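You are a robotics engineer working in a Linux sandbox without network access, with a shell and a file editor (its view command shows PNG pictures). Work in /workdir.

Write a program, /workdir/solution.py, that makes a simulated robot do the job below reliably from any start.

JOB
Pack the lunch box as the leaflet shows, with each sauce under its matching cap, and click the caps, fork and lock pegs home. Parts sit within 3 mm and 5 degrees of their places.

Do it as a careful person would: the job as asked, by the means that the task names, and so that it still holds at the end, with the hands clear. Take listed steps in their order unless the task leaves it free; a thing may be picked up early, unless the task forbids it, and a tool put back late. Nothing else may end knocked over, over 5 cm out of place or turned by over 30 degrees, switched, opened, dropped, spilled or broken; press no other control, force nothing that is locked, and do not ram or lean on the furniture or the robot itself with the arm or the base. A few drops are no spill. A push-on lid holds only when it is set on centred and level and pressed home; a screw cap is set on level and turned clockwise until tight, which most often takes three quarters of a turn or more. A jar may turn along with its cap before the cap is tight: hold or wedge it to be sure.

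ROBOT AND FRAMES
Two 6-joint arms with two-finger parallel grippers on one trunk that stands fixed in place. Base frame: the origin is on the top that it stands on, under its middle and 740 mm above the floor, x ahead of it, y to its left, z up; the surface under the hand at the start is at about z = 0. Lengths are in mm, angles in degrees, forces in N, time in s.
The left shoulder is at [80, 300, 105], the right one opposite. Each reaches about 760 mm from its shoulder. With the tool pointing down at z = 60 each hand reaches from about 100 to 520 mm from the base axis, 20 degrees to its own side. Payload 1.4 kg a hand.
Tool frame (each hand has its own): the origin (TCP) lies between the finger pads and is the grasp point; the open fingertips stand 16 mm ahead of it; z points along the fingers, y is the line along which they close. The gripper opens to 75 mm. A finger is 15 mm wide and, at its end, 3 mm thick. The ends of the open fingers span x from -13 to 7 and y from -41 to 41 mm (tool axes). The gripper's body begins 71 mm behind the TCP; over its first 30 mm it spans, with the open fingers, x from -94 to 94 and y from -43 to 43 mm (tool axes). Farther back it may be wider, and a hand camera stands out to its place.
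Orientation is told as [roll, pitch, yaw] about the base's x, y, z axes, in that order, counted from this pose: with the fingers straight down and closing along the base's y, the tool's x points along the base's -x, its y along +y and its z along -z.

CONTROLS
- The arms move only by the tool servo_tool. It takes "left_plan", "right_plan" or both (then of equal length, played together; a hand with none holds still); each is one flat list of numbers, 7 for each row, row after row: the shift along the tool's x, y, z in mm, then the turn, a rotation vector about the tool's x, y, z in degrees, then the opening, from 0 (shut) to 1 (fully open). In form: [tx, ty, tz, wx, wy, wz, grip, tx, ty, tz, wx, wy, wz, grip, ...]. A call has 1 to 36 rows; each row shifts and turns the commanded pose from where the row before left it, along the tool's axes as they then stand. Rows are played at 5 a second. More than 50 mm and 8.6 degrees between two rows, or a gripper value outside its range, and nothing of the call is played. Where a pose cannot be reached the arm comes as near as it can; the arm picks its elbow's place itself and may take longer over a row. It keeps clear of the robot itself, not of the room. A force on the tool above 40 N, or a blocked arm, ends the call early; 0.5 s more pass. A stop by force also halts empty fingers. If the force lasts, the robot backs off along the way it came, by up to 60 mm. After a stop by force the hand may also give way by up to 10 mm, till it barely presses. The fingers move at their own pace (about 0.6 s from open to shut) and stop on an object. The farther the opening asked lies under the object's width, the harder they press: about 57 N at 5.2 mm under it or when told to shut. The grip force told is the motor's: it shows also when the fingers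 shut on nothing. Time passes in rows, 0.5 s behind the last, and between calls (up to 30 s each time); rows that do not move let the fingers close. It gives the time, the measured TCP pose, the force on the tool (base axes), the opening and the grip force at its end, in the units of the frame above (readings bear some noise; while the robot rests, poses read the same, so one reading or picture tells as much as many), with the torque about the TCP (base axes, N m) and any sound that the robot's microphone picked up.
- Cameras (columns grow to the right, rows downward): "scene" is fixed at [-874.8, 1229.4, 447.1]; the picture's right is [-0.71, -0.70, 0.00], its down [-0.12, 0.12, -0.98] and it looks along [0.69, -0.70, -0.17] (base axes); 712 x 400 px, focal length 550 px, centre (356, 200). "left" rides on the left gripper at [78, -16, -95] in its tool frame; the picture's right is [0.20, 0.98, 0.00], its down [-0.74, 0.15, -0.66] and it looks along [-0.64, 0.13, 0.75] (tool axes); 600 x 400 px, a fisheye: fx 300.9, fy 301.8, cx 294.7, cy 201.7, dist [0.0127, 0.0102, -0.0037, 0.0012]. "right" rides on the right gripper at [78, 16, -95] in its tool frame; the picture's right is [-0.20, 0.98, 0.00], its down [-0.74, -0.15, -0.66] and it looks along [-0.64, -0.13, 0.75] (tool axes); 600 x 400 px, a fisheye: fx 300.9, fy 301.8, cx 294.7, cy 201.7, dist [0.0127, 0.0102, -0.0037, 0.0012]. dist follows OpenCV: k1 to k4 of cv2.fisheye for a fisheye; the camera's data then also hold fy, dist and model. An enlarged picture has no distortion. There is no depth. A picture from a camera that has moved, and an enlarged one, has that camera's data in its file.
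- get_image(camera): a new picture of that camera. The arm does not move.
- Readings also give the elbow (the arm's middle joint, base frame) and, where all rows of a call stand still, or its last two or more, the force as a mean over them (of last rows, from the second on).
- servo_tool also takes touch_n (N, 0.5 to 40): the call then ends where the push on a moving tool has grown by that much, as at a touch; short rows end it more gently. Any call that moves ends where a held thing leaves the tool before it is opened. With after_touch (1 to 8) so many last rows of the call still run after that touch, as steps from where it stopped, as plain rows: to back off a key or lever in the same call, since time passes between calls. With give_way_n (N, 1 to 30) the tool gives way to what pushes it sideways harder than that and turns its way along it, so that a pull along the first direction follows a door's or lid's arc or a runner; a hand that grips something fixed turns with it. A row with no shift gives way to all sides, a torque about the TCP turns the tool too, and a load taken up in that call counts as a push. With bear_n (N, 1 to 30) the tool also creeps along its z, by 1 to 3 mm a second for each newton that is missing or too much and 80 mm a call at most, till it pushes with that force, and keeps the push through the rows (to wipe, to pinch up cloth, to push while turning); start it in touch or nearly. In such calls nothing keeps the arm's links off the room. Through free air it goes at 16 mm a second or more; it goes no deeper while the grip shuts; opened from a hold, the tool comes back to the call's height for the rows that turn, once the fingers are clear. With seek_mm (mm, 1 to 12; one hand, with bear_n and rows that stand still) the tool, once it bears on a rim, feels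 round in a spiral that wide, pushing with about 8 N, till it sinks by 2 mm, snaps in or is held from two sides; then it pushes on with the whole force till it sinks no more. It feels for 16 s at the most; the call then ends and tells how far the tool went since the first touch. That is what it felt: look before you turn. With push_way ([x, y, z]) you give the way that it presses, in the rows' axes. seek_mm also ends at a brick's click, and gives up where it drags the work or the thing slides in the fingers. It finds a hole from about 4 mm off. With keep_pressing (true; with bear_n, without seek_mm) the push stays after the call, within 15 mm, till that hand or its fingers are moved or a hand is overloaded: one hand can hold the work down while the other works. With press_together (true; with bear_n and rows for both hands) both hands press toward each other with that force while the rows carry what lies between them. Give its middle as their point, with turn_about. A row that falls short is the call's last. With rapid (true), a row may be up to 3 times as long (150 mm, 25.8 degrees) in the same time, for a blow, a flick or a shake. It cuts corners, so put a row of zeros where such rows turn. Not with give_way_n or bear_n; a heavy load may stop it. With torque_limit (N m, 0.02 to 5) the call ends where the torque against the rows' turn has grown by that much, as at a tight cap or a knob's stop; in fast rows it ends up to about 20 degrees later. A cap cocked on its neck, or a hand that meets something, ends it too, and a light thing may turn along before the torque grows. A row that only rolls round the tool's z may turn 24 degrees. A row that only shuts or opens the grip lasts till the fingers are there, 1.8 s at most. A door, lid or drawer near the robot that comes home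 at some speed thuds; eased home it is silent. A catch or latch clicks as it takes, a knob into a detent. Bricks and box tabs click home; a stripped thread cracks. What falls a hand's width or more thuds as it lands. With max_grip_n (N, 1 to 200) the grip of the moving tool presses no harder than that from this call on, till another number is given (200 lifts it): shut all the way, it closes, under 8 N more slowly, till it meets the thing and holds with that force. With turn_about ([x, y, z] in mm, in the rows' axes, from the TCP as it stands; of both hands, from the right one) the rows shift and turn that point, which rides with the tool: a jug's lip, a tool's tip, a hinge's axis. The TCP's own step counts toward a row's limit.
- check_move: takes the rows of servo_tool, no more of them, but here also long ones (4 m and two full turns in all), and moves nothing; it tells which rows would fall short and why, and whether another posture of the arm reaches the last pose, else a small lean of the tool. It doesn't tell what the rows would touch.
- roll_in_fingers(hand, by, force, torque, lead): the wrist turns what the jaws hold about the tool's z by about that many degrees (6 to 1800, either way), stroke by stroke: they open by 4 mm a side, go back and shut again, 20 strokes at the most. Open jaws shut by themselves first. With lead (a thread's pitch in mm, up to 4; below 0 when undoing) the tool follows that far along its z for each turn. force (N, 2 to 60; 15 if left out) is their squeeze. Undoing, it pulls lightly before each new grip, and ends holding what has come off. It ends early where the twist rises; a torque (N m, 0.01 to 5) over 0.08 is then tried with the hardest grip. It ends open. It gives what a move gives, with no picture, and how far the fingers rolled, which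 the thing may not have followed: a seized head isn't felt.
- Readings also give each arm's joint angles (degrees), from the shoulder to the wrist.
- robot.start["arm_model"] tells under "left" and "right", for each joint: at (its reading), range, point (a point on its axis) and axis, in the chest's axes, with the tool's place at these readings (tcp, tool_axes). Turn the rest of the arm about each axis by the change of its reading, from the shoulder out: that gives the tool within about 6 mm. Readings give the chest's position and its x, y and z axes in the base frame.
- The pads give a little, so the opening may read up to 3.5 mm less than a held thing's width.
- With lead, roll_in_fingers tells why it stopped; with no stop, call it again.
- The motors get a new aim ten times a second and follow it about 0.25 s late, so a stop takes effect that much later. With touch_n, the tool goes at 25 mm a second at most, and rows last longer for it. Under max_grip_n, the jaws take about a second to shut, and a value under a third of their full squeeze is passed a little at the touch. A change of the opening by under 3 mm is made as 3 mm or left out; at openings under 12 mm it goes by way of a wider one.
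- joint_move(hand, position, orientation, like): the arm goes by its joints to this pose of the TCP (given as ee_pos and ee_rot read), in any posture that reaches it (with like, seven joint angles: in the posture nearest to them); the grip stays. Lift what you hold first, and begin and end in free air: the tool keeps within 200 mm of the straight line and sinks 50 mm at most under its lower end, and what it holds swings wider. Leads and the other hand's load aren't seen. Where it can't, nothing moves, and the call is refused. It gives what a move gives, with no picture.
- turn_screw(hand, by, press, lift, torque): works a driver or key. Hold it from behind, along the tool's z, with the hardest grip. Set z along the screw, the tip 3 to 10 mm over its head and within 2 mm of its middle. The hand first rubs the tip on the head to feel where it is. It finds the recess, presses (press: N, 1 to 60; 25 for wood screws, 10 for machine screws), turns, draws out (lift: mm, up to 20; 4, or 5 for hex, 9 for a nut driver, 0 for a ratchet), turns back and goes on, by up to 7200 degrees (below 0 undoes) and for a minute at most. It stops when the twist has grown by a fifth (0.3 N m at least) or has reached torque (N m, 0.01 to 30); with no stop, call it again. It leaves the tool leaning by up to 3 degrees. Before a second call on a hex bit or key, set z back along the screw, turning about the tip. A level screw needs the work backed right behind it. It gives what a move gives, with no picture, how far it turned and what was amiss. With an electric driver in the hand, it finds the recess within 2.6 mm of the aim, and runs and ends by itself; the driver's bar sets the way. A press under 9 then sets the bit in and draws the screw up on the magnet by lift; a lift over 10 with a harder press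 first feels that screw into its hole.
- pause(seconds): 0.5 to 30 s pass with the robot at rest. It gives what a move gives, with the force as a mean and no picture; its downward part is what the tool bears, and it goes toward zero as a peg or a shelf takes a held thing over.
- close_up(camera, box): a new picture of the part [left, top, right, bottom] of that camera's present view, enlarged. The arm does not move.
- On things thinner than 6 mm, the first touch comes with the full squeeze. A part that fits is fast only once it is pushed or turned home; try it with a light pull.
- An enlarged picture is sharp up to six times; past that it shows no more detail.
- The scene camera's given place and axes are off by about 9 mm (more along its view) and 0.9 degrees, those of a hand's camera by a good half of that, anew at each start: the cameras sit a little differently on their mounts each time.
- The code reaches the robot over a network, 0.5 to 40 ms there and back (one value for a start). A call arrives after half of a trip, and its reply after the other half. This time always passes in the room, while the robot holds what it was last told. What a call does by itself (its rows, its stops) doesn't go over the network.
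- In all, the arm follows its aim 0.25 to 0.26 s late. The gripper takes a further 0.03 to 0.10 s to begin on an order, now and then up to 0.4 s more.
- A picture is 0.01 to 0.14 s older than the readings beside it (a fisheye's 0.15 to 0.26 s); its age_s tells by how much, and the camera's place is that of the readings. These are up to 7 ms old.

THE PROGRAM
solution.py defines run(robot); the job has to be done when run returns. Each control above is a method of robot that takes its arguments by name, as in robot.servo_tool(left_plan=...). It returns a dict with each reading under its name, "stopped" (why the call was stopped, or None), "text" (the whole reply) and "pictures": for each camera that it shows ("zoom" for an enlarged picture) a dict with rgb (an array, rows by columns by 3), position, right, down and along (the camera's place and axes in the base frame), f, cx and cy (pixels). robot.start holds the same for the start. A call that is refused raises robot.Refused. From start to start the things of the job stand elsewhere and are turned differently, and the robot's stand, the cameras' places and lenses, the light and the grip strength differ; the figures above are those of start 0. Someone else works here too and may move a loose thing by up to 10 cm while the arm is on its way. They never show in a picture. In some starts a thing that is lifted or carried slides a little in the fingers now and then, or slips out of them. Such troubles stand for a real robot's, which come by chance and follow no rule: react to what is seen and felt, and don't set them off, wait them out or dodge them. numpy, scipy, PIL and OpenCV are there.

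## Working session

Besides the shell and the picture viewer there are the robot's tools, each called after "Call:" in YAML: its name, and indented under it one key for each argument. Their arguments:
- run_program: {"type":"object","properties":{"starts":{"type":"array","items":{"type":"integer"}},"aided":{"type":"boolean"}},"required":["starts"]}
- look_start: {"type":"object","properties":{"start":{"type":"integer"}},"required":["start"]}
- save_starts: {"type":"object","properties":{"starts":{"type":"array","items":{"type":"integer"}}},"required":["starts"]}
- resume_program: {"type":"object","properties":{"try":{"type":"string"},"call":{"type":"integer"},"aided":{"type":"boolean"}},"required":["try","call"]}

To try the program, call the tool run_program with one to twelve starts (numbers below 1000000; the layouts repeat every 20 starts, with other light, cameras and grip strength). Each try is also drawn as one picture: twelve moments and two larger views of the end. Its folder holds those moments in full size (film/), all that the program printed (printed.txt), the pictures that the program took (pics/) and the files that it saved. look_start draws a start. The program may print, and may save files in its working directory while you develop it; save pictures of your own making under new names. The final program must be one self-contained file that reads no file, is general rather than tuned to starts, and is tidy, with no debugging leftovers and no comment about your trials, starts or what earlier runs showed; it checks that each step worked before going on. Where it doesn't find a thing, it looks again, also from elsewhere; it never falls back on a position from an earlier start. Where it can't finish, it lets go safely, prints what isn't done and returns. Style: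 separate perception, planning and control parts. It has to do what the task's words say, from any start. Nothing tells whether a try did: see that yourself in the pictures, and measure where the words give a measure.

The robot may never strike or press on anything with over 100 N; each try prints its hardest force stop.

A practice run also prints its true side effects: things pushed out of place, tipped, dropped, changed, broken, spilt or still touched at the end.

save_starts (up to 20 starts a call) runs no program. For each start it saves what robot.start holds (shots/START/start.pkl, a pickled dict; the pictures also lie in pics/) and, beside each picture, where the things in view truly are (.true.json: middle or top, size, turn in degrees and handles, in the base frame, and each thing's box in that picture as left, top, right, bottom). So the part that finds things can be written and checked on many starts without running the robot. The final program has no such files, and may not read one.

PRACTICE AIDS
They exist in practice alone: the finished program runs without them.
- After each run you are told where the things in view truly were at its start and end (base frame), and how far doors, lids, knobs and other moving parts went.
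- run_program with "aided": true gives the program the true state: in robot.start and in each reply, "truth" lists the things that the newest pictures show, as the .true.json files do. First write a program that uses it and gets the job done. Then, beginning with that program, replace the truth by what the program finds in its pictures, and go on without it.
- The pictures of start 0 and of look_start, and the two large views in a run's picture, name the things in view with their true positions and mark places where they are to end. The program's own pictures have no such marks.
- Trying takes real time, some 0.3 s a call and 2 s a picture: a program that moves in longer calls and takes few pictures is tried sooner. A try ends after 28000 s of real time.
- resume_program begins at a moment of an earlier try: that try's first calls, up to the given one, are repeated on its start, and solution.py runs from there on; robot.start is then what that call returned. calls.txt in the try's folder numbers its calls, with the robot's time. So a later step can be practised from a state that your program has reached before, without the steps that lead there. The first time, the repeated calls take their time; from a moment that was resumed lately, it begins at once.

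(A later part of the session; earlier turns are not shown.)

```bash
cd /workdir && cat src/e_plan.py src/f_control.py
```

```text
# ======================================================================================
# Planning
# ======================================================================================

PAD = pose((0, 0, 10))  # the middle of the pads' contact, in the tool's axes
LEANS = (0, 6, 12, 18, -6)
MAST = (Shape([lathe([(65, 0), (65, 600)])]), np.eye(4))


@dataclass(eq=False)
class Step:
    """How one part is held and where the leaflet puts it."""
    kind: Kind
    hand: str
    grip: tuple  # where the pads take it, in its own axes
    width: float
    squeeze: float
    onto: Kind
    seat: np.ndarray  # its final pose, in the axes of what it goes onto
    guide: float  # how far above its seat it first comes between guides
    push: float = 0.0  # the force that clicks it home
    tilts: tuple = (0,)  # turns about its length at which it may be set down
    part: Thing = None
    host: Thing = None
    goal: np.ndarray = None  # the pose, like seat, at which it is to be let go

    def fits(self, opening):
        return -9 < opening - self.width < 5

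    def tool(self, rise):
        """The tool's pose at which the held part is so far above its goal."""
        return lifted(self.host.pose @ self.goal @ inverse(self.part.local), rise)

    def offset(self):
        return six_of(inverse(self.upright()) @ inverse(self.host.pose) @ self.part.pose @ inverse(self.goal) @ self.upright())

    def upright(self):
        """The seat, with the part the same way round as at its goal."""
        return max(self.seat @ spins(self.kind), key=lambda seat: np.trace(inverse(seat) @ self.goal))


def leaflet_steps(ring_colours):
    """The leaflet's steps in order, for a box whose three rings are marked with these colours."""
    steps = [Step(ICE_PACK, "left", (0, 0, 12), 30, 25, BOX, flat_pose(0, 42, 4), 6, tilts=(0, 4, 7)),
             Step(WRAP, "left", (0, 0, 16), 36, 4, BOX, flat_pose(0, 42, 20), 2, tilts=(0, 4, 7)),
             Step(LONG_DIVIDER, "left", (0, 0, 45), 12, 30, BOX, flat_pose(0, 5, 4), 62),
             Step(SHORT_DIVIDER, "left", (0, 0, 45), 12, 30, BOX, flat_pose(53, -34.5, 4, 90), 62)]
    steps += [Step(POTS[colour], "left", (0, 0, 35), 36, 12, BOX, flat_pose(*ring, 4), 10)
              for colour, ring in zip(ring_colours, POT_RINGS)]
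    steps += [Step(CAPS[colour], "right", (0, 0, 8.5), 41, 15, POTS[colour], flat_pose(0, 0, 35), 9, 15)
              for colour in ring_colours]
    steps += [Step(SHAKER, "left", (0, 0, 41), 21, 15, BOX, flat_pose(75, -36, 4), 12),
              Step(LID, "right", (0, 4, 20), 14, 50, BOX, flat_pose(0, 0, 59), 7),
              Step(FORK, "right", (-7.7, 0, 10), 12, 30, LID, flat_pose(7.7, -42, 12), 7, 15)]
    return steps + [Step(PEG, "left", (0, 0, 22), 18, 30, LID, flat_pose(0, y, -2.5), 13.3, 15) for y in (88, -88)]


def body_margin(hand, tools):
    """How far the fingers and the camera stay from the robot's mast and the arm's own foot."""
    points = np.c_[(0, 0, 10, 1), (-80, 0, -50, 1), camera_mount(hand.side)[:, 3]]
    tip, heel, camera = np.moveaxis((inverse(hand.root) @ tools @ points)[..., :3, :], -1, 0)
    foot = shoulder(hand.side)
    gaps = [(tip[..., :2], 106), (heel[..., :2], 92), (camera[..., :2], 48), (tip[..., :2] - foot[:2], 140), (camera - foot, 95)]
    return np.min([np.linalg.norm(gap, axis=-1) - least for gap, least in gaps], axis=0)


def reach_margin(hand, tools):
    """By about how many degrees the joints stay inside their ranges, and the arm off the robot, at each tool pose."""
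    angles = hand.angles_for(tools)
    margins = np.minimum(angles - JOINT_RANGE[:, 0], JOINT_RANGE[:, 1] - angles)
    margins[..., 2] = np.minimum(margins[..., 2], angles[..., 2] - 25)
    return np.minimum(np.nan_to_num(margins.min(-1), nan=-90), 0.5 * body_margin(hand, tools))


def clearance(tools, opening, obstacles, enough=6.0):
    """How far the hand stays from the obstacles, (shape, pose) each, at each tool pose."""
    points = hand_points(opening)
    least = np.full(tools.shape[:-2], enough)
    for shape, frame in obstacles:
        relative = inverse(frame) @ tools
        cloud = points @ np.swapaxes(relative[..., :3, :3], -1, -2) + relative[..., None, :3, 3]
        for solid in shape.bulk:
            near = ((cloud > solid.corners.min(0) - enough) & (cloud < solid.corners.max(0) + enough)).all(-1)
            if near.any():
                distances = np.full(near.shape, enough)
                distances[near] = solid.distance(cloud[near])
                least = np.minimum(least, distances.min(-1))
    return least


def merit(margin, room):
    """Rates poses by reach and by room for the fingers; below zero they will not do."""
    by_reach, by_room = np.minimum((margin - 2) / 10, 1.2), np.minimum((room + 1) / 5, 1.2)
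    return np.minimum(by_reach, by_room) + 0.1 * (by_reach + by_room)


def lifted(tools, height):
    return pose((0, 0, height)) @ tools


def spins(kind):
    """The turns about its upright axis that leave a thing of this kind the same."""
    return np.array([flat_pose(0, 0, 0, yaw) for yaw in np.arange(0, 360, kind.period or 15)])


def holds_at(grip, yaws, leans):
    """Tool poses that take a thing at the point grip, in the thing's axes."""
    return np.array([pose(grip, turn((0, 0, yaw)) @ turn((0, -lean, 0))) @ DOWN @ inverse(PAD)
                     for lean in leans for yaw in yaws])


def holds(step):
    return holds_at(step.grip, (0, 180) if step.kind.period == 360 else (0,), LEANS)


def seat_variants(step):
    """The poses, in the host's axes, at which the part may be let go."""
    half = np.abs(step.kind.shape.corners[:, 1]).max() * (step.kind is not WRAP)
    return np.array([step.seat @ pose((0, 0, half * np.sin(np.radians(tilt))), turn((tilt, 0, 0))) @ spin
                     for tilt in step.tilts for spin in spins(step.kind)])


def headroom(obstacles):
    """A height at which things pass over all the obstacles."""
    return 10 + max([carry(frame, shape.corners)[:, 2].max() for shape, frame in obstacles] + [50])


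def obstacles_near(world, place, *left_out):
    return [(thing.shape, thing.pose) for thing in world.others(*left_out)
            if np.linalg.norm(thing.pose[:2, 3] - place[:2]) < thing.shape.radius + 100]


def rate_picks(world, step, part_pose, chosen):
    """For each hold, the tool's poses at the part (one for each spin of it) and their merits."""
    obstacles = obstacles_near(world, part_pose[:3, 3], step.part)
    tools = part_pose @ spins(step.kind) @ chosen[:, None]
    hand, lift = world.hands[step.hand], max(headroom(obstacles) - part_pose[2, 3], 45)
    margin = np.minimum(reach_margin(hand, tools), reach_margin(hand, lifted(tools, lift)))
    outward = (tools[..., 0, 3] - 94 * tools[..., 0, 0]).clip(470) - 470
    return tools, merit(margin, clearance(tools, step.width + 12, obstacles)) - 0.005 * outward


def rate_places(hand, tools, room, lift):
    return merit(np.minimum(reach_margin(hand, tools), reach_margin(hand, lifted(tools, lift))), room)


def plan_place(world, step, chosen):
    """For each hold, the part's best pose to be let go at (in the host's axes) and its merit."""
    seats, host = seat_variants(step), step.host.pose
    obstacles = obstacles_near(world, (host @ step.seat)[:3, 3], step.part)
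    tools = host @ seats @ chosen[:, None]
    merits = rate_places(world.hands[step.hand], tools, clearance(tools, step.width + 5, obstacles),
                         headroom(obstacles) - (host @ step.seat)[2, 3])
    merits -= 0.01 * np.array([tilt_of(seat) for seat in seats])
    return seats[merits.argmax(1)], merits.max(1)


def plan_pick(world, step):
    """The tool's pose in the part's axes that suits both taking it and setting it down, and its merit."""
    chosen = holds(step)
    tools, picks = rate_picks(world, step, step.part.pose, chosen)
    places = plan_place(world, step, chosen)[1]
    both = np.minimum(picks.max(1), places) + 0.1 * (picks.max(1) + places) - 0.003 * np.abs(chosen[:, 2, 0]) * 57
    best = both.argmax()
    return inverse(step.part.pose) @ tools[best, picks[best].argmax()], min(picks[best].max(), places[best])


def box_is_clear(world, box, frames, gap=12.0):
    """Whether the box keeps clear of everything around it at each of these poses."""
    rim = level(np.r_[np.linspace(rounded(-95, 95, -75, 75, 10), np.roll(rounded(-95, 95, -75, 75, 10), 1, 0), 8).reshape(-1, 2),
                      rounded(-15, 15, -99, 99, 0)], 8)
    around = [(thing.shape, thing.pose) for thing in world.others(box) if thing.parent is None] + [MAST]
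    clear = np.ones(len(frames), bool)
    for shape, there in around:
        relative = inverse(there) @ frames
        cloud = rim @ np.swapaxes(relative[:, :2, :3], 1, 2) + relative[:, None, :2, 3]
        beyond = np.maximum(shape.corners[:, :2].min(0) - cloud, cloud - shape.corners[:, :2].max(0))
        clear &= np.linalg.norm(beyond.clip(0), axis=-1).min(1) > gap
    return clear


def rate_box_poses(world, steps, todo, frames):
    """For each pose of the box, the merit of the hardest step that is still to do."""
    placed, worst, total = {BOX: np.eye(4)}, np.full(len(frames), np.inf), 0
    obstacles = [(BOX.shape, np.eye(4))]
    for step in steps:
        host = placed[step.onto]
        if step in todo and step.part.found:
            chosen, hand = holds(step), world.hands[step.hand]
            picks = rate_picks(world, step, step.part.pose, chosen)[1].max(1)
            tools = host @ seat_variants(step) @ chosen[:, None]
            room = clearance(tools, step.width + 5, obstacles)
            hold, seat = np.nonzero(room >= min(room.max() - 2, 3))
            merits = rate_places(hand, frames[:, None] @ tools[hold, seat], room[hold, seat],
                                 headroom(obstacles) - (host @ step.seat)[2, 3])
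            merits = np.minimum(merits, picks[hold]).max(1)
            worst, total = np.minimum(worst, merits), total + merits
        placed[step.kind] = host @ step.seat
        obstacles.append((step.kind.shape, host @ step.seat))
    return worst + 0.3 * total / len(todo)


def plan_box_pose(world, box, steps, todo):
    """Where the box should stand for both arms to reach into it."""
    frames = np.array([flat_pose(x, y, 0, yaw) for x in range(190, 291, 20) for y in range(-80, 121, 20)
                       for yaw in range(0, 360, 15)])
    frames = frames[box_is_clear(world, box, frames, 18)]
    if not len(frames):
        return box.pose
    turns = np.abs([wrap(yaw_of(frame) - yaw_of(box.pose)) for frame in frames])
    return frames[(rate_box_poses(world, steps, todo, frames) - 0.0003 * turns).argmax()]


def slide(start, goal):
    """Poses on the table from start to goal, close together."""
    turned = wrap(yaw_of(goal) - yaw_of(start))
    count = int(max(np.linalg.norm(goal[:2, 3] - start[:2, 3]) / 10, abs(turned) / 4)) + 1
    return [flat_pose(*(start[:2, 3] + share * (goal[:2, 3] - start[:2, 3])), 0, yaw_of(start) + share * turned)
            for share in np.linspace(0, 1, count + 1)[1:]]


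def plan_box_path(world, box, goal):
    """A way for the box to its goal; it is turned at a place where there is room for that."""
    start, best = box.pose, None
    spots = [goal[:2, 3], start[:2, 3]] + [(x, y) for x in (210, 250, 290, 330) for y in range(-120, 121, 20)]
    for spot in spots:
        before, after = flat_pose(*spot, 0, yaw_of(start)), flat_pose(*spot, 0, yaw_of(goal))
        path = np.array(slide(start, before) + slide(before, after) + slide(after, goal))
        cost = len(path) + 30 * (~box_is_clear(world, box, path)).sum() + 0.05 * max(spot[0] - 250, 0)
        if best is None or cost < best[0]:
            best = cost, path
    return best[1]


def plan_drag(world, box, path):
    """The hand, its hold on the box's wall, and the part of the path that it can take the box along."""
    grips = [((x, s * 73.5, 57), 0) for x in (-55, -35, 35, 60) for s in BOTH]
    grips += [((s * 93.5, y, 57), 90) for y in (-25, 35) for s in BOTH]
    chosen = np.concatenate([holds_at(grip, (yaw, yaw + 180), (0, 12)) for grip, yaw in grips])
    room = clearance(box.pose @ chosen, 20, obstacles_near(world, box.pose[:3, 3]))
    options = []
    for hand in world.hands.values():
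        tools = np.r_[box.pose[None], path][:, None] @ chosen
        margin = np.minimum(reach_margin(hand, tools), reach_margin(hand, lifted(tools, 40)))
        fine = (margin > 6) & (hand.side * tools[..., 1, 3] > -130)
        steps = np.cumprod(fine, axis=0).sum(0) - 1
        options += [(count + 0.1 * min(margin[:count + 1, i].min(), 20) + 0.5 * room[i], hand.name, chosen[i], path[:count])
                    for i, count in enumerate(steps) if count > 0 and room[i] > 2]
    return max(options, key=lambda option: option[0])[1:] if options else None


def plan_view(hand, target, distance=230.0, avoid=()):
    """A tool pose from which the camera has target clear of the fingers, and not from the yaws to avoid."""
    aim = camera_mount(hand.side)[:3, 3] + np.array([-0.38, 0.1 * hand.side, 0.92]) * distance
    options = [(yaw, lean) for yaw in range(-180, 180, 15) for lean in (-10, 0, 10, 20, 30, 40)]
    tools = np.array([pose(target, turn((0, 0, yaw)) @ turn((0, -lean, 0))) @ DOWN @ pose(-aim) for yaw, lean in options])
    tools[:, 2, 3] = np.maximum(tools[:, 2, 3], 125)
    yaws, leans = np.array(options).T
    reach = np.linalg.norm(tools[:, :2, 3] - shoulder(hand.side)[:2], axis=1)
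    merits = np.minimum(reach_margin(hand, tools), 8) - 0.08 * np.abs(leans) - 0.2 * (170 - reach).clip(0)
    merits -= 0.02 * np.abs(np.nan_to_num(hand.angles_for(tools)[:, 5])) + 0.2 * (tools[:, 0, 3] - 400).clip(0)
    for yaw in avoid:
        merits -= 6 * (np.abs(wrap(yaws - yaw)) < 50)
    return tools[merits.argmax()], yaws[merits.argmax()]


def straight(start, goal, count):
    change = six_of(inverse(start) @ goal)
    return np.array([start @ pose_of(share * change) for share in np.linspace(0, 1, count + 1)[1:]])


def plan_travel(hand, goal, height):
    """Tool poses that rise to height as far as the arm can, swing over and come down on goal."""
    start, first, last = hand.tool.pose, hand.joints.angles, hand.angles_for(goal)
    count = int(np.abs(last - first).max() / 2) + 2
    tools = np.array([hand.tool_at(angles) for angles in np.linspace(first, last, count)])
    lowest = np.linspace(start[2, 3], goal[2, 3], count)
    for tool, low in zip(tools, lowest):
        tool[2, 3] = max(height, low)
        while tool[2, 3] > low and reach_margin(hand, tool) < 3:
            tool[2, 3] = max(tool[2, 3] - 3, low)
    return np.r_[straight(start, tools[0], 10), tools[1:], straight(tools[-1], goal, 10)]


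# ======================================================================================
# Control
# ======================================================================================

FRICTION = np.array([0.21, 0.5, 0.42, 0.22, 0.19, 0.17])  # how far each joint trails its aim, degrees
STIFFNESS = np.array([1.4, 1.4, 1.4, 0.175, 0.175, 0.175])  # N m for each degree beyond that
MOST_ROWS = 36


class Trouble(Exception):
    """Something did not go as planned."""


class Arm:
    """Moves one soft arm to true poses, aiming ahead of its joints' friction and sag."""

    def __init__(self, robot, world, name):
        self.robot, self.world, self.name, self.hand = robot, world, name, world.hands[name]
        self.aim, self.sag = self.hand.joints.angles.copy(), np.zeros(6)
        self.opening, self.squeeze, self.reply, self.clicks = FULL_OPENING, 200.0, robot.start, 0

    @property
    def pose(self):
        return self.hand.tool.pose

    def send(self, aims, rest):
        """Plays one row for each set of joint aims, then rows at rest."""
        frames = [chain(self.hand.side, angles)[0] for angles in [self.aim, *aims]]
        rows = [six_of(inverse(a) @ b) for a, b in zip(frames, frames[1:])] + [np.zeros(6)] * rest
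        rows = np.c_[np.array(rows), np.full(len(rows), self.opening / FULL_OPENING)]
        for first in range(0, len(rows), MOST_ROWS):
            plan = {f"{self.name}_plan": rows[first:first + MOST_ROWS].ravel().tolist()}
            self.reply = self.robot.servo_tool(**plan, max_grip_n=float(self.squeeze))
            for hand in self.world.hands.values():
                hand.read(self.reply)
            self.clicks += "click" in self.reply["text"]
            if self.reply["stopped"]:
                self.aim = self.hand.joints.angles.copy()
                raise Trouble(self.reply["stopped"])
            if "out of reach" in self.reply["text"]:
                self.aim = self.hand.joints.angles + self.sag
                raise Trouble(f"the {self.name} arm fell short")
        self.aim = aims[-1] if len(aims) else self.aim

    def follow(self, tools, pace, rest=2, free=True):
        """Takes the tool along these poses at pace mm a row. In free air it learns the arm's sag."""
        now = self.hand.joints.angles
        path = np.r_[now[None], self.hand.angles_for(np.asarray(tools))]
        if np.isnan(path).any():
            raise Trouble(f"the {self.name} arm cannot reach")
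        path = path.clip(JOINT_RANGE[:, 0] + 1, JOINT_RANGE[:, 1] - 1)
        places = np.array([chain(self.hand.side, angles)[0][:3, 3] for angles in path])
        turns = np.abs(np.diff(path, axis=0))
        lengths = np.maximum(np.linalg.norm(np.diff(places, axis=0), axis=1) / pace, turns.sum(1) / min(pace / 2, 6))
        lengths = np.r_[0, np.cumsum(lengths + 1e-6)]
        count = int(1.1 * lengths[-1]) + 1 + 2 * (lengths[-1] > 2)
        speeds = np.minimum(np.minimum(np.arange(count) + 1, count - np.arange(count)), 2.5)
        at = np.cumsum(speeds) / speeds.sum() * lengths[-1]
        path = np.array([np.interp(at, lengths, joint) for joint in path.T]).T
        path = np.where(np.abs(path - now).max(0) < 0.07, now, path)
        drag, aims = np.clip((self.aim - now - self.sag) / FRICTION, -1, 1), []
        for before, angles in zip(np.r_[now[None], path], path):
            drag = np.clip(drag + (angles - before) / 0.1, -1, 1)
            aims.append(angles + self.sag + FRICTION * drag)
        self.send(aims, rest)
        if free:
            self.sag = np.clip(self.sag + 0.7 * np.clip(path[-1] - self.hand.joints.angles, -1.5, 1.5), -5, 5)

    def glide(self, goal, pace=15.0, rest=2, free=True):
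        self.follow(straight(self.pose, goal, 8), pace, rest, free)

    def travel(self, goal, height):
        self.follow(plan_travel(self.hand, goal, height), 30.0, 3)

    def settle(self, goal, within=0.6, tries=5, point=PAD):
        """Corrects the tool's pose until a point that it carries is within so many mm of where goal has it."""
        for _ in range(tries):
            miss = six_of(inverse(goal @ point) @ self.pose @ point)
            if np.linalg.norm(miss[:3] * (1, 1, 0.5)) < within and np.abs(miss[3:]).max() < 0.7 * within:
                break
            self.glide(goal, 6.0, 1)

    def grip(self, opening, squeeze=None, rest=2):
        self.opening, self.squeeze = min(opening, FULL_OPENING), squeeze or self.squeeze
        self.send([], rest)

    def press(self, force, point=PAD, rows=6):
        """Leans on what the tool touches with this force (base axes), through a point that it carries."""
        now = self.hand.joints.angles
        tool, joints = chain(self.hand.side, now)
        at = (tool @ point)[:3, 3]
        torques = np.array([frame[:3, :3] @ axis @ np.cross((at - frame[:3, 3]) / 1000, force) for frame, axis in joints])
        aim = now + self.sag + torques / STIFFNESS + FRICTION * np.clip(torques / STIFFNESS / FRICTION, -1, 1)
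        rows = max(rows, int(np.abs(aim - self.aim).sum() / 4) + 1)
        self.send(np.linspace(self.aim, aim, rows + 1)[1:], 3)

    def picture(self):
        return View(self.robot.get_image(camera=self.name)["pictures"][self.name], self.hand.gains)
```

```bash
cd /workdir && cat src/g_job.py; cat dev/record.py
```

```text
# ======================================================================================
# The job
# ======================================================================================

NUDGED = (0.7, 0.7, 0, 0, 0, 0.4)  # doubt that the box gains when something is put into it
PUSHED = (6, 6, 0.3, 0.3, 0.3, 4)  # doubt about a standing thing that is not quite where it was
GRIPPED = (1, 0.5, 1, 0.7, 1.5, 0.7)  # doubt about a part in the fingers, in the tool's axes
CARRIED = (0.3, 0.1, 0.3, 0.2, 0.5, 0.2)
SLID = (5, 1, 5, 2, 8, 2)
SEATED = (1.5, 1.5, 1.5, 1.5, 1.5, 1)


class Packer:
    """Finds the things, brings the box within reach of both arms and works through the leaflet."""

    def __init__(self, robot):
        self.world = World(robot.start)
        self.arms = {name: Arm(robot, self.world, name) for name in SIDES}
        self.box, self.steps, self.done, self.at_work = self.world.add(BOX), [], [], None

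    # ---- Moving about ----

    def load(self, arm):
        return [thing for thing in self.world.others() if thing.parent is arm.hand.tool]

    def height(self, arm):
        """The height at which the tool, and what it holds, passes over everything."""
        held = self.load(arm)
        below = max([arm.pose[2, 3] - thing.pose[2, 3] for thing in held] + [22])
        return max(headroom([(thing.shape, thing.pose) for thing in self.world.others(*held)]), 76) + below

    def use(self, name):
        """Gives the middle of the table to one arm; the other goes to its own side."""
        if self.at_work and self.at_work.name != name:
            self.park(self.at_work)
        self.at_work = self.arms[name]
        return self.at_work

    def park(self, arm):
        arm.travel(flat_pose(240, 310 * arm.hand.side, 155) @ DOWN, self.height(arm))

    def view_of(self, arm, target, yaws, distance=230.0):
        """A picture of target, from another side than those in the list yaws."""
        tool, yaw = plan_view(arm.hand, np.asarray(target, float), distance, yaws)
        yaws.append(yaw)
        if not self.load(arm):
            arm.opening = FULL_OPENING
        arm.travel(tool, self.height(arm))
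        return arm.picture()

    # ---- Finding things ----

    def calibrate(self, arm):
        self.park(arm)
        for opening in (FULL_OPENING, 42, 14):
            arm.grip(opening, rest=3)
            self.world.see_fingers(arm.hand, arm.picture())

    def survey_box(self, arm, colours):
        """Looks at the box from several sides, which also shows the arm's errors. Gives the rings' colours."""
        yaws, sightings = [], 0
        for x, y in [(310, 0), (300, 70), (300, -70), (380, 0), (230, 0), (310, 0), (310, 0)]:
            target = self.box.pose[:3, 3] + (0, 0, 40) if self.box.found else (x, y, 40)
            view = self.view_of(arm, target, yaws, 250)
            if self.observe(arm, view, self.box, target, 220):
                sightings += 1
                colours = colours or self.world.read_marks(arm.hand, view, self.box)
            if sightings >= 3 and colours:
                break
        return colours

    def survey(self, arm, tray, parts):
        """Looks over the arm's side of the table until its tray and the parts are found."""
        yaws = []
        for count, (x, y) in enumerate([(-45, 0), (10, -30), (-50, 40), (-70, -50), (40, 40), (0, -110), (0, 110)]):
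            middle = tray.pose[:3, 3] if tray.found else np.array([320, 300 * arm.hand.side, 0])
            view = self.view_of(arm, middle + (x, y * arm.hand.side, 20), yaws[-1:], 260)
            for thing in [tray] + parts:
                if thing.found:
                    seen = self.world.see(arm.hand, view, thing)
                    thing.found = seen.good() or seen.in_view < 2 * thing.shape.radius
                if not thing.found:
                    on_tray = tray.found and count < 3
                    self.world.search(arm.hand, view, thing, tray.pose[:3, 3] if on_tray else middle, 260 - 60 * on_tray, on_tray)
            if count and all(thing.found for thing in [tray] + parts):
                break

    def observe(self, arm, view, thing, middle=None, radius=135):
        """Updates a standing thing from a picture, searching for it if it has been moved."""
        if thing.found and self.world.see(arm.hand, view, thing, (PUSHED,)).good():
            return True
        return self.world.search(arm.hand, view, thing, thing.pose[:3, 3] if middle is None else middle, radius)

    def find(self, arm, thing):
        """Looks for a lost thing where it last was, and then all around."""
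        yaws, last = [], thing.pose[:3, 3] * (1, 1, 0) + (0, 0, 25)
        around = [(x, y * arm.hand.side, 25) for y in (300, 130, -20, 430) for x in (250, 380)]
        for target in ([last, last] if last[:2].any() else []) + around:
            if self.observe(arm, self.view_of(arm, target, yaws[-1:]), thing, target, 200):
                return
        raise Trouble(f"the {thing.name} was not found")

    # ---- Bringing the box within reach ----

    def bring_box(self, todo):
        goal = plan_box_pose(self.world, self.box, self.steps, todo)
        for _ in range(7):
            miss = six_of(inverse(goal) @ self.box.pose)
            print('box', self.box.pose[:2, 3].round(), round(yaw_of(self.box.pose)), 'goal', goal[:2, 3], round(yaw_of(goal)))
            if np.linalg.norm(miss[:2]) < 14 and abs(miss[5]) < 7:
                return
            plan = plan_drag(self.world, self.box, plan_box_path(self.world, self.box, goal))
            if plan is None:
                return
            self.drag(self.use(plan[0]), *plan[1:])

    def drag(self, arm, hold, path):
        """Pinches the box's wall and slides the box along the path."""
        box = self.box
        if not self.approach(arm, box, hold, 24):
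            return self.find(arm, box)
        arm.grip(0, 40)
        start = box.pose
        hold = inverse(start) @ arm.pose
        arm.follow(lifted(np.r_[start[None], path] @ hold, 4), 14, 1, free=False)
        arm.glide(path[-1] @ hold, 6, 2, free=False)
        arm.glide(arm.pose, rest=1, free=False)
        arm.grip(24)
        there = arm.pose @ inverse(hold)
        box.reset(None, flat_pose(*there[:2, 3], 0, yaw_of(there)), (5, 5, 0.2, 0.1, 0.1, 3))
        arm.glide(lifted(arm.pose, 28), rest=0)
        arm.opening = FULL_OPENING
        arm.glide(lifted(arm.pose, 14), rest=3)
        if not self.observe(arm, arm.picture(), box):
            self.find(arm, box)

    # ---- Taking a part ----

    def approach(self, arm, thing, hold, opening):
        """Brings the open fingers round a thing, looking on the way. False if it is not where it was."""
        planned = thing.pose
        arm.opening = FULL_OPENING
        arm.travel(lifted(planned @ hold, 42), self.height(arm))
        for rise in (22, 0):
            if not self.observe(arm, arm.picture(), thing):
                return False
            moved = six_of(inverse(planned) @ thing.pose)
            if np.linalg.norm(moved[:3]) > 15 or abs(moved[5]) > 10:
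                return False
            arm.opening = opening
            if rise:
                arm.glide(lifted(thing.pose @ hold, rise), 10, 3)
        arm.settle(lifted(thing.pose @ hold, 20), 1.0)
        arm.glide(lifted(thing.pose @ hold, 5), 8, 1)
        arm.glide(thing.pose @ hold, 4, 1)
        arm.settle(thing.pose @ hold, 0.8, 3)
        return True

    def check_hold(self, arm, step):
        if not step.fits(arm.hand.opening):
            raise Trouble(f"the {step.part.name} is not in the fingers")

    def pick(self, arm, step):
        part = step.part
        for _ in range(4):
            if not part.found:
                self.find(arm, part)
            hold, rating = plan_pick(self.world, step)
            if self.approach(arm, part, hold, step.width + 12):
                break
        else:
            raise Trouble(f"the {part.name} could not be approached")
        miss = six_of(inverse(hold @ PAD) @ inverse(part.pose) @ arm.pose @ PAD)
        if np.linalg.norm(miss[:3]) > 4:
            raise Trouble(f"the fingers did not get round the {part.name}")
        arm.grip(0, step.squeeze)
        print(f'{part.name}: merit {rating:.2f} yaw {yaw_of(arm.pose @ DOWN):.0f} lean {tilt_of(arm.pose @ DOWN):.0f} miss', miss.round(1), 'width', arm.hand.opening, arm.reply[arm.name + '_finger_force'])
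        part.reset(arm.hand.tool, inverse(hold @ PAD @ pose_of(miss * (1, 0, 1, 0, 1, 0)) @ inverse(PAD)), np.zeros(6))
        part.loosen(GRIPPED, arm.pose @ PAD)
        self.check_hold(arm, step)
        arm.glide(lifted(arm.pose, 25), 8, 0, free=False)
        self.check_hold(arm, step)

    # ---- Putting it in ----

    def watch(self, arm, step):
        """Looks at the held part and at what it goes onto."""
        self.check_hold(arm, step)
        view, part = arm.picture(), step.part
        part.loosen(CARRIED, arm.pose @ PAD)
        held = self.world.see(arm.hand, view, part, (SLID, arm.pose @ PAD))
        box = self.world.see(arm.hand, view, self.box, (PUSHED,))
        host = box if step.host is self.box else self.world.see(arm.hand, view, step.host)
        sd = np.sqrt(np.diag(self.world.belief.between(step.host, part)[1]))
        print(f'   see {held.support:.2f}/{held.length:.0f} {box.support:.2f}/{box.length:.0f} {host.support:.2f} chg', held.change.round(1), 'off', six_of(inverse(step.host.pose @ step.goal) @ part.pose).round(1), 'sd', sd.round(1))

    def align(self, arm, step, rise):
        """Brings the held part to so far above its seat, by sight."""
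        self.lower(arm, step, rise)
        for _ in range(3):
            arm.grip(0, rest=2)
            self.watch(arm, step)
            if np.linalg.norm(step.offset()[:2]) < 0.8 and np.abs(step.offset()[3:5]).max() < 1.2:
                return
            arm.settle(step.tool(rise), 0.6, 4, step.part.local)

    def lower(self, arm, step, rise):
        """Lowers the held part in short moves to so far above its seat, or until something stops it."""
        now = step.offset()[2]
        for aim in np.linspace(now, rise, int(abs(now - rise) / 9) + 2)[1:]:
            arm.glide(step.tool(aim), 5, 1, free=aim > step.guide + 1)
            if step.offset()[2] - aim > 4:
                break

    def push_home(self, arm, step, point):
        """Presses harder and harder through a point that the tool carries, until the part clicks."""
        for force in (0.6 * step.push, step.push, 1.4 * step.push, 1.8 * step.push):
            if arm.clicks:
                break
            arm.press(np.array([0, 0, -force]), point)
            print('   press', force, step.offset().round(1), arm.reply[arm.name + '_force'], [l for l in arm.reply['text'].split('\n') if not l.startswith(('left', 'right', 'time_s', 'chest'))])
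        arm.glide(arm.pose, rest=1, free=False)

    def place(self, arm, step):
        part = step.part
        step.goal = plan_place(self.world, step, inverse(part.local)[None])[0][0]
        clear = headroom(obstacles_near(self.world, step.tool(0)[:3, 3], part)) - (step.host.pose @ step.seat)[2, 3]
        arm.travel(step.tool(clear), self.height(arm))
        self.watch(arm, step)
        arm.settle(step.tool(clear - 2), 1.0, point=part.local)
        self.align(arm, step, step.guide + 4)
        arm.clicks = 0
        self.lower(arm, step, -2)
        print('   down', step.offset().round(1), arm.reply[arm.name + '_force'], arm.clicks)
        if step.offset()[2] > (step.guide - 1 if step.push else 2):
            self.box.loosen(NUDGED)
            raise Trouble(f"the {part.name} does not go in")
        if step.push:
            self.push_home(arm, step, part.local)
        arm.glide(arm.pose, rest=1, free=False)
        arm.grip(step.width + 6)
        part.reset(step.host, step.upright(), np.multiply(SEATED, (1, 1, 1, 1, 1, bool(step.kind.period))))
        self.box.loosen(NUDGED)
        self.back_off(arm)

    def back_off(self, arm):
        """Lifts the hand straight up over everything; empty fingers then open."""
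        arm.glide(lifted(arm.pose, max(self.height(arm) - arm.pose[2, 3] - 8, 15)), 10, 0, free=False)
        if not self.load(arm):
            arm.opening = FULL_OPENING
        arm.glide(lifted(arm.pose, 8), 10, 3)

    def check_seat(self, arm, step):
        view = arm.picture()
        self.world.see(arm.hand, view, self.box, (PUSHED,))
        seen = self.world.see(arm.hand, view, step.part, (2 * np.array(SEATED),))
        print(f'   set {seen.support:.2f}/{seen.length:.0f}', six_of(inverse(step.upright()) @ step.part.local).round(1))

    # ---- The whole ----

    def prepare(self):
        colours = None
        for arm in self.arms.values():
            self.calibrate(arm)
        for name in SIDES:
            colours = self.survey_box(self.use(name), colours)
        if not colours:
            raise Trouble("the open box with its marked rings was not found")
        self.steps, things = leaflet_steps(colours), {BOX: self.box}
        for step in self.steps:
            step.part, step.host = self.world.add(step.kind), things[step.onto]
            things[step.kind] = step.part
        for name in reversed(SIDES):
            parts = sorted((step.part for step in self.steps if step.hand == name), key=lambda part: -part.shape.radius)
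            self.survey(self.use(name), self.world.add(TRAY), parts)
        print(colours, 'missing', [thing.name for thing in self.world.things if not thing.found])

    def pack(self):
        self.prepare()
        self.bring_box(self.steps)
        self.work()

    def work(self):
        for step in self.steps[len(self.done):]:
            self.carry_out(step)
            self.done.append(step)
        self.park(self.at_work)

    def carry_out(self, step):
        arm, part = self.use(step.hand), step.part
        for _ in range(5):
            try:
                if not part.held:
                    self.pick(arm, step)
                self.place(arm, step)
                return self.check_seat(arm, step)
            except Trouble as trouble:
                print(f"Trying again: {trouble}")
                if part.held and not step.fits(arm.hand.opening):
                    part.lose()
                self.back_off(arm)
        raise Trouble(f"the {part.name} is not in its place")


def run(robot):
    Packer(robot).pack()


# ---- development recorder ----
import pickle, traceback, time
LOG = []
class Recorder:
    def __init__(self, robot):
        self._r = robot; self.start = robot.start; self.Refused = robot.Refused; self.n = 0
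        self._log('start', {}, robot.start)
    def _log(self, name, kw, r):
        s = dict(r); s['pictures'] = {c: {k: v for k, v in p.items() if k != 'rgb'} for c, p in (r.get('pictures') or {}).items()}
        LOG.append((name, kw, s))
    def __getattr__(self, name):
        def call(**kw):
            r = getattr(self._r, name)(**kw); self._log(name, kw, r); return r
        return call
NOTES = []
def note(*a, **k): NOTES.append((len(LOG) - 1, a, k))
_sight = World.sight
def sight(self, hand, view, thing):
    m = _sight(self, hand, view, thing); cam = inverse(hand.camera.pose)
    note('sight', thing.name, hand=hand.name, frame=cam @ thing.pose, change=m.change, prior=m.prior, spread=m.spread, support=m.support, length=m.length, surprise=m.surprise,
         found=thing.found, held=thing.parent in [h.tool for h in self.hands.values()], gains=hand.gains, camera=hand.camera.pose,
         hands=[(h.opening, cam @ h.tool.pose) for h in self.hands.values()], others=[(t.name, cam @ t.pose) for t in self.others(thing)])
    return m
World.sight = sight
_send = Arm.send
def send(self, aims, rest):
    ok = _send(self, aims, rest)
    note('send', self.name, aim=self.aim.copy(), q=self.hand.joints.angles.copy(), sag=self.sag.copy(), pose=self.pose, ok=ok); return ok
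Arm.send = send
RESUME = globals().get('RESUME')
_KINDS = {k.name: k for k in [TRAY, BOX, ICE_PACK, WRAP, LONG_DIVIDER, SHORT_DIVIDER, *POTS.values(), *CAPS.values(), SHAKER, LID, FORK, PEG]}
class _Save(pickle.Pickler):
    def persistent_id(self, o):
        if isinstance(o, type) and globals().get(o.__name__) is o and o.__module__ == Packer.__module__: return ('class', o.__name__)
        if isinstance(o, Kind): return ('kind', o.name)
        if isinstance(o, Shape): return ('shape', [k.name for k in _KINDS.values() if k.shape is o][0])
        if isinstance(o, Recorder): return ('robot', '')
        if isinstance(o, dict) and 'pictures' in o: return ('reply', '')
def _load(path, robot):
    class Load(pickle.Unpickler):
        def persistent_load(self, p):
            return {'class': lambda n: globals()[n], 'kind': lambda n: _KINDS[n], 'shape': lambda n: _KINDS[n].shape, 'robot': lambda n: robot, 'reply': lambda n: robot.start}[p[0]](p[1])
    return Load(open(path, 'rb')).load()
_carry_out = Packer.carry_out
def carry_out(self, step):
    k = self.steps.index(step); print(f'[{k} @call {len(LOG) - 1} cpu {time.process_time():.0f}]', end=' ')
    _Save(open(f'ck{k}.pkl', 'wb')).dump(self)
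    return _carry_out(self, step)
Packer.carry_out = carry_out
def _resume(robot):
    packer = _load(RESUME, robot)
    colours = [c for s in packer.steps for c in POTS if s.kind is POTS[c]]
    for old, new in zip(packer.steps, leaflet_steps(colours)):
        old.__dict__.update({k: v for k, v in new.__dict__.items() if k not in ('part', 'host', 'goal')})
    for arm in packer.arms.values(): arm.clicks = 0
    packer.work()
_run = run
def run(robot):
    try: (_resume if RESUME else _run)(Recorder(robot))
    except Exception: print(traceback.format_exc()[-700:])
    finally: pickle.dump((LOG, NOTES), open('log.pkl', 'wb'))
np.set_printoptions(suppress=True, linewidth=200)
```

```bash
cd /workdir && cat runs/017_start0/printed.txt; ls dev; cat dev/v.py dev/tr.py dev/ed.py dev/z.py
```

```text
('red', 'yellow', 'white') missing []
box [337.  27.] 97 goal [230.   0.] 90
box [229.   0.] 90 goal [230.   0.] 90
[0 @call 56 cpu 24] ice pack: merit 0.77 yaw 92 lean 0 miss [ 0.3 -0.2  0.4  0.  -0.   0.2] width 29.8 22.1
   see 0.93/142 0.98/421 0.98 chg [ 0.3 -0.2 -3.5  0.7 -1.6 -0.1] off [ 0.5 -8.6 65.9  1.  -1.6  0. ] sd [0.3 0.3 0.6 0.6 0.5 0.2]
   see 0.87/131 1.00/248 1.00 chg [ 0.3  0.3 -1.5  0.1  0.6  0.4] off [ 0.5 -1.9  8.3 -0.   0.5  0.2] sd [0.2 0.2 0.5 0.5 0.5 0.1]
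   see 0.88/136 1.00/250 1.00 chg [ 0.4  0.2 -0.8 -0.1  0.1  0. ] off [ 1.  -0.1  9.6  0.  -0.3 -0.3] sd [0.2 0.2 0.4 0.5 0.4 0.1]
   see 0.92/145 1.00/262 1.00 chg [ 0.3  0.1 -0.2  0.1 -0.2 -0. ] off [-0.1 -0.8  9.8  0.  -0.2 -0.2] sd [0.2 0.2 0.4 0.4 0.4 0.1]
   down [ 0.2 -0.2 -1.2 -0.1 -0.2  0. ] [-0.6, 0.3, 1.3] 0
   set 0.67/246 [-1.4  0.3  1.3  0.4  0.8  0.3]
[1 @call 97 cpu 25] wrap: merit 1.14 yaw -88 lean 6 miss [ 0.4  0.1 -0.4 -0.   0.  -0.2] width 30.9 3.8
   see 0.68/221 0.98/448 0.98 chg [-1.9  0.1  2.5  0.1  0.1  0. ] off [-2.8 -8.9 57.5  0.1  0.3 -0.1] sd [0.6 0.6 0.6 0.8 0.5 0.3]
   see 0.64/211 1.00/268 1.00 chg [-0.3  0.   0.4  0.1  0.1  0. ] off [ 0.7 -1.   7.5  0.3 -0.2 -0.2] sd [0.6 0.5 0.6 0.8 0.5 0.3]
   down [ 0.3 -0.4  1.3 -0.1  0.  -0.2] [0.3, -0.9, 3.8] 0
   set 0.82/332 [ 2.  -0.4 -0.2  0.8 -0.3 -0.2]
[2 @call 127 cpu 26] long divider: merit 1.44 yaw 92 lean 12 miss [ 0.1 -0.3  0.8 -0.1 -0.   0.1] width 11.4 26.2
   see 0.70/289 0.99/494 0.99 chg [ 1.2 -0.5  1.  -0.6 -0.5 -0.2] off [ 0.8 -1.  74.1 -0.6 -0.6  0.2] sd [1.2 0.2 0.7 0.2 1.  0.2]
   see 0.64/252 1.00/496 1.00 chg [-0.   0.   0.1 -0.  -0.  -0. ] off [ 0.  -2.  66.  -0.3 -0.  -0.3] sd [1.1 0.2 0.7 0.2 0.9 0.2]
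   see 0.68/272 0.99/491 0.99 chg [ 0.   0.   0.1  0.1 -0.  -0. ] off [-0.3 -0.  67.4  0.1 -0.1  0. ] sd [1.  0.2 0.7 0.2 0.8 0.1]
   down [ 0.8  0.5  1.1 -0.1  0.  -0.1] [0.7, 0.9, 2.1] 0
   set 0.89/456 [ 1.1 -0.2  0.5  0.1 -0.3 -0. ]
[3 @call 166 cpu 28] short divider: merit 1.44 yaw -88 lean 12 miss [ 0.3 -0.  -1.   0.2  0.1 -0.1] width 11.2 25.7
   see 0.55/133 1.00/413 1.00 chg [ 0.5 -0.2 -3.4  0.3 -2.2  0. ] off [ 0.7 -0.4 69.1  0.  -2.4 -0.1] sd [0.6 0.2 0.6 0.2 0.7 0.2]
   see 0.60/147 1.00/413 1.00 chg [ 0.5 -0.1  0.3  0.1 -1.8 -0.2] off [ 0.4 -0.3 66.5  0.2 -1.8 -0.3] sd [0.5 0.2 0.5 0.2 0.3 0.2]
   see 0.58/140 1.00/410 1.00 chg [ 0.1 -0.   0.   0.  -0.2 -0. ] off [-0.6 -0.1 66.3  0.1 -0.6  0. ] sd [0.4 0.2 0.5 0.2 0.3 0.2]
   down [-0.8 -0.2  5.5 -0.2  0.4 -0.2] [0.7, 0.2, 6.2] 0
Trying again: the short divider does not go in
   see 0.60/145 1.00/417 1.00 chg [ 0.  -0.   0.7  0.  -0.4 -0. ] off [ 0.5 -0.3 73.6 -0.1 -0.3 -0.3] sd [0.5 0.2 0.5 0.2 0.3 0.2]
   see 0.62/150 1.00/407 1.00 chg [-0.2 -0.  -0.6 -0.   0.3 -0. ] off [-0.9  0.5 66.5  0.1  0.3  0.1] sd [0.4 0.2 0.4 0.2 0.3 0.2]
   see 0.60/145 1.00/412 1.00 chg [-0.   0.  -0.4 -0.   0.2 -0. ] off [-0.9  0.4 65.9  0.1  0.3 -0. ] sd [0.4 0.2 0.4 0.2 0.3 0.2]
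   see 0.60/144 1.00/413 1.00 chg [ 0.1  0.  -0.2  0.  -0.   0. ] off [-0.8  0.2 65.9  0.1  0.1 -0.1] sd [0.4 0.2 0.4 0.2 0.3 0.2]
   down [-0.7 -0.7  4.7 -0.2  0.1 -0.1] [-0.6, 0.0, 7.5] 0
Trying again: the short divider does not go in
   see 0.58/142 1.00/406 1.00 chg [ 0.1  0.1 -0.1  0.  -0.1  0. ] off [ 1.1 -2.1 71.6 -0.5 -0.7  0.4] sd [0.5 0.2 0.5 0.2 0.3 0.2]
   see 0.62/150 1.00/410 1.00 chg [ 0.1  0.   0.   0.  -0.  -0. ] off [-1.3  1.1 63.9  0.6  0.3  0. ] sd [0.4 0.2 0.4 0.2 0.3 0.2]
   see 0.58/139 1.00/405 1.00 chg [ 0.  0.  0.  0. -0.  0.] off [-0.5  0.3 66.5  0.1 -0.1  0.1] sd [0.4 0.2 0.5 0.2 0.3 0.2]
   down [-1.1 -0.4  5.3 -0.   0.5 -0. ] [0.2, -0.8, 5.0] 0
Trying again: the short divider does not go in
   see 0.59/144 0.99/397 0.99 chg [ 0.2 -0.   1.   0.  -0.6 -0. ] off [ 0.3 -0.4 72.4  0.1 -0.3  0. ] sd [0.5 0.2 0.5 0.2 0.3 0.2]
   see 0.61/143 1.00/417 1.00 chg [-0.3 -0.1  0.1 -0.   0.1 -0. ] off [-0.6 -0.4 67.9 -0.   0.1 -0. ] sd [0.4 0.2 0.5 0.2 0.3 0.2]
   down [-2.4 -0.   5.1 -0.1  0.6 -0. ] [0.3, -0.2, 8.2] 0
Trying again: the short divider does not go in
   see 0.58/140 1.00/410 1.00 chg [ 0.9 -0.  -0.3 -0.1 -1.   0.1] off [ 1.2 -0.5 74.  -0.3 -1.1 -0. ] sd [0.5 0.2 0.5 0.2 0.3 0.2]
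   see 0.59/142 1.00/412 1.00 chg [ 0.6  0.  -0.2  0.  -0.6 -0. ] off [ 0.2  0.  67.6  0.1 -0.6  0. ] sd [0.4 0.2 0.5 0.2 0.3 0.2]
   down [-3.  -0.  64.  -0.4  0.2  0. ] [-0.1, -1.1, 6.6] 0
Trying again: the short divider does not go in
Traceback (most recent call last):
  File "solution.py", line 1693, in run
    try: (_resume if RESUME else _run)(Recorder(robot))
         ~~~~~~~~~~~~~~~~~~~~~~~~~~~~~^^^^^^^^^^^^^^^^^
  File "solution.py", line 1632, in run
    Packer(robot).pack()
    ~~~~~~~~~~~~~~~~~~^^
  File "solution.py", line 1607, in pack
    self.work()
    ~~~~~~~~~^^
  File "solution.py", line 1611, in work
    self.carry_out(step)
    ~~~~~~~~~~~~~~^^^^^^
  File "solution.py", line 1682, in carry_out
    return _carry_out(self, step)
  File "solution.py", line 1628, in carry_out
    raise Trouble(f"the {part.name} is not in its place")
<run_path>.Trouble: the short divider is not in its place

base.py
core.py
d1.py
d2.py
d3.py
d4.py
ed.py
f1.py
fd.pkl
g1.py
g2.py
g3.py
g4.py
g5.py
g6.py
g7.py
g7b.py
geo.py
k1.py
k10.py
k2.pkl
k2.py
k3.py
k4.py
k5.py
k6.py
k7.py
k8.py
k9.py
kin0.py
lib.py
mont.py
p1.py
r.py
record.py
s1.py
s2.py
s3.py
s4.py
t1.py
t2.py
tr.py
v.py
x1.py
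x_probe.py
x_stiff.py
z.py
"""v.py run [list | idx... | name substring]: overlays of logged sightings"""
import os,sys
sys.path.insert(0,'/workdir/dev')
from lib import *
KINDS={k.name:k for k in [TRAY,BOX,ICE_PACK,WRAP,LONG_DIVIDER,SHORT_DIVIDER,*POTS.values(),*CAPS.values(),SHAKER,LID,FORK,PEG]}
class Run:
    def __init__(s,name):
        s.dir=glob.glob(f'/workdir/runs/{name}*')[0] if '_' not in name else f'/workdir/runs/{name}'
        s.L,s.N=pickle.load(open(s.dir+'/log.pkl','rb'))
        fs=[f for f in sorted(glob.glob(s.dir+'/pics/*.png'),key=lambda f:int(os.path.basename(f).split('_')[0])) if not os.path.basename(f).startswith('000')]
        ids=[i for i,(n,k,r) in enumerate(s.L) if n in('get_image','close_up')]
        s.files=dict(zip(ids,fs[len(fs)-len(ids):]));s.ok=len(ids)==len(fs)
        s.S={}
        for i,a,k in s.N:
            if a[0]=='sight': s.S.setdefault(i,[]).append((a[1],k))
    def view(s,i,gains=None):
        p=dict(list(s.L[i][2]['pictures'].values())[0]);p['rgb']=np.array(Image.open(s.files[i]).convert('RGB'))
        if gains is None: gains=s.S[i][0][1]['gains'] if i in s.S else (1,1,1)
        return View(p,gains)
    def others(s,k): return [(hand_shape(round(max(o,0)*5)/5),T) for o,T in k['hands']]+[(KINDS[n].shape,T) for n,T in k['others']]
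    def draw(s,i,scale=1,only=None):
        v=s.view(i);sets=[];best={}
        for n,k in s.S.get(i,[]):
            if only and only not in n: continue
            if n not in best or k['support']>=best[n]['support'] or k['found']: best[n]=k
        for n,k in best.items():
            c=Contour(v,KINDS[n].shape,k['frame']@pose_of(k['change']),s.others(k))
            if not len(c.points): continue
            o,wt=c.borders(v,3);ok=((abs(o)<2.5*np.hypot(.3,.12*c.scale)[:,None])&(wt>.15)).any(1)
            sets+=[(c.pixels[~ok],(255,0,255)),(c.pixels[ok],(255,255,0))]
        im=overlay(v,sets,scale);cv2.putText(im,str(i),(5,22),0,.7,(255,0,255),2);return im
if __name__=='__main__':
    R=Run(sys.argv[1]);a=sys.argv[2:]
    if not a:
        print(R.ok)
        for i in R.files: print(i,os.path.basename(R.files[i]),' '.join(f"{n}:{k['support']:.2f}" for n,k in R.S.get(i,[]))[:170])
    else:
        sc=1;cols=3
        for x in list(a):
            if x.startswith('s='): sc=float(x[2:]);a.remove(x)
            if x.startswith('c='): cols=int(x[2:]);a.remove(x)
        sheet([R.draw(int(i),sc) for i in a],min(cols,len(a)))
"""tr.py run name lo hi: truth of a thing relative to the box, with force, for each call"""
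from v import *
R=Run(sys.argv[1]);name=sys.argv[2];lo,hi=map(int,sys.argv[3:5]);S={i:k for i,a,k in R.N if a[0]=='send'}
for i,(n,k,r) in enumerate(R.L):
    if lo<=i<=hi and n=='servo_tool':
        h='left' if 'left_plan' in k else 'right';tr=r.get('truth',[])
        b=[t for t in tr if t['name']=='lunch box'];p=[t for t in tr if name in t['name']]
        ex=[l for l in r['text'].split('\n') if not l.startswith(('left_','right_','time_s','chest','left joints','right joints'))]
        print(i,len(k[h+'_plan'])//7,r[h+'_ee_pos'],r[h+'_ee_rot'],'w',r[h+'_width'],'F',r[h+'_force'],[(t['centre'],t['yaw'],t['tilt']) for t in b+p],ex or '')
def sub(f,a,b,n=1):
    f='/workdir/src/'+{'a':'a_geometry','b':'b_models','c':'c_vision','d':'d_estimate','e':'e_plan','f':'f_control','g':'g_job'}[f]+'.py'
    s=open(f).read(); assert s.count(a)>=1,(f,a); assert n!=1 or s.count(a)==1,('many',f,a); open(f,'w').write(s.replace(a,b))
"""z.py run name idx...: zoomed overlays round a thing"""
from v import *
R=Run(sys.argv[1]);name=sys.argv[2];ims=[];sc=3;h=75;cols=4
for x in sys.argv[3:]:
    if x.startswith('s='): sc=int(x[2:]);continue
    if x.startswith('h='): h=int(x[2:]);continue
    if x.startswith('c='): cols=int(x[2:]);continue
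    i=int(x);n,k=[e for e in R.S[i] if name in e[0]][-1];v=R.view(i)
    c=(v.pixels(carry(k['frame']@pose_of(k['change']),(0,0,.7*KINDS[n].shape.height)))*sc).astype(int)+2*h*sc
    im=np.pad(R.draw(i,sc,name),((2*h*sc,)*2,(2*h*sc,)*2,(0,0)))[c[1]-h*sc:c[1]+h*sc,c[0]-h*sc:c[0]+h*sc].copy()
    cv2.putText(im,f"{i} {k['support']:.2f}",(5,22),0,.7,(255,0,255),2);ims.append(im)
sheet(ims,min(cols,len(ims)))
```

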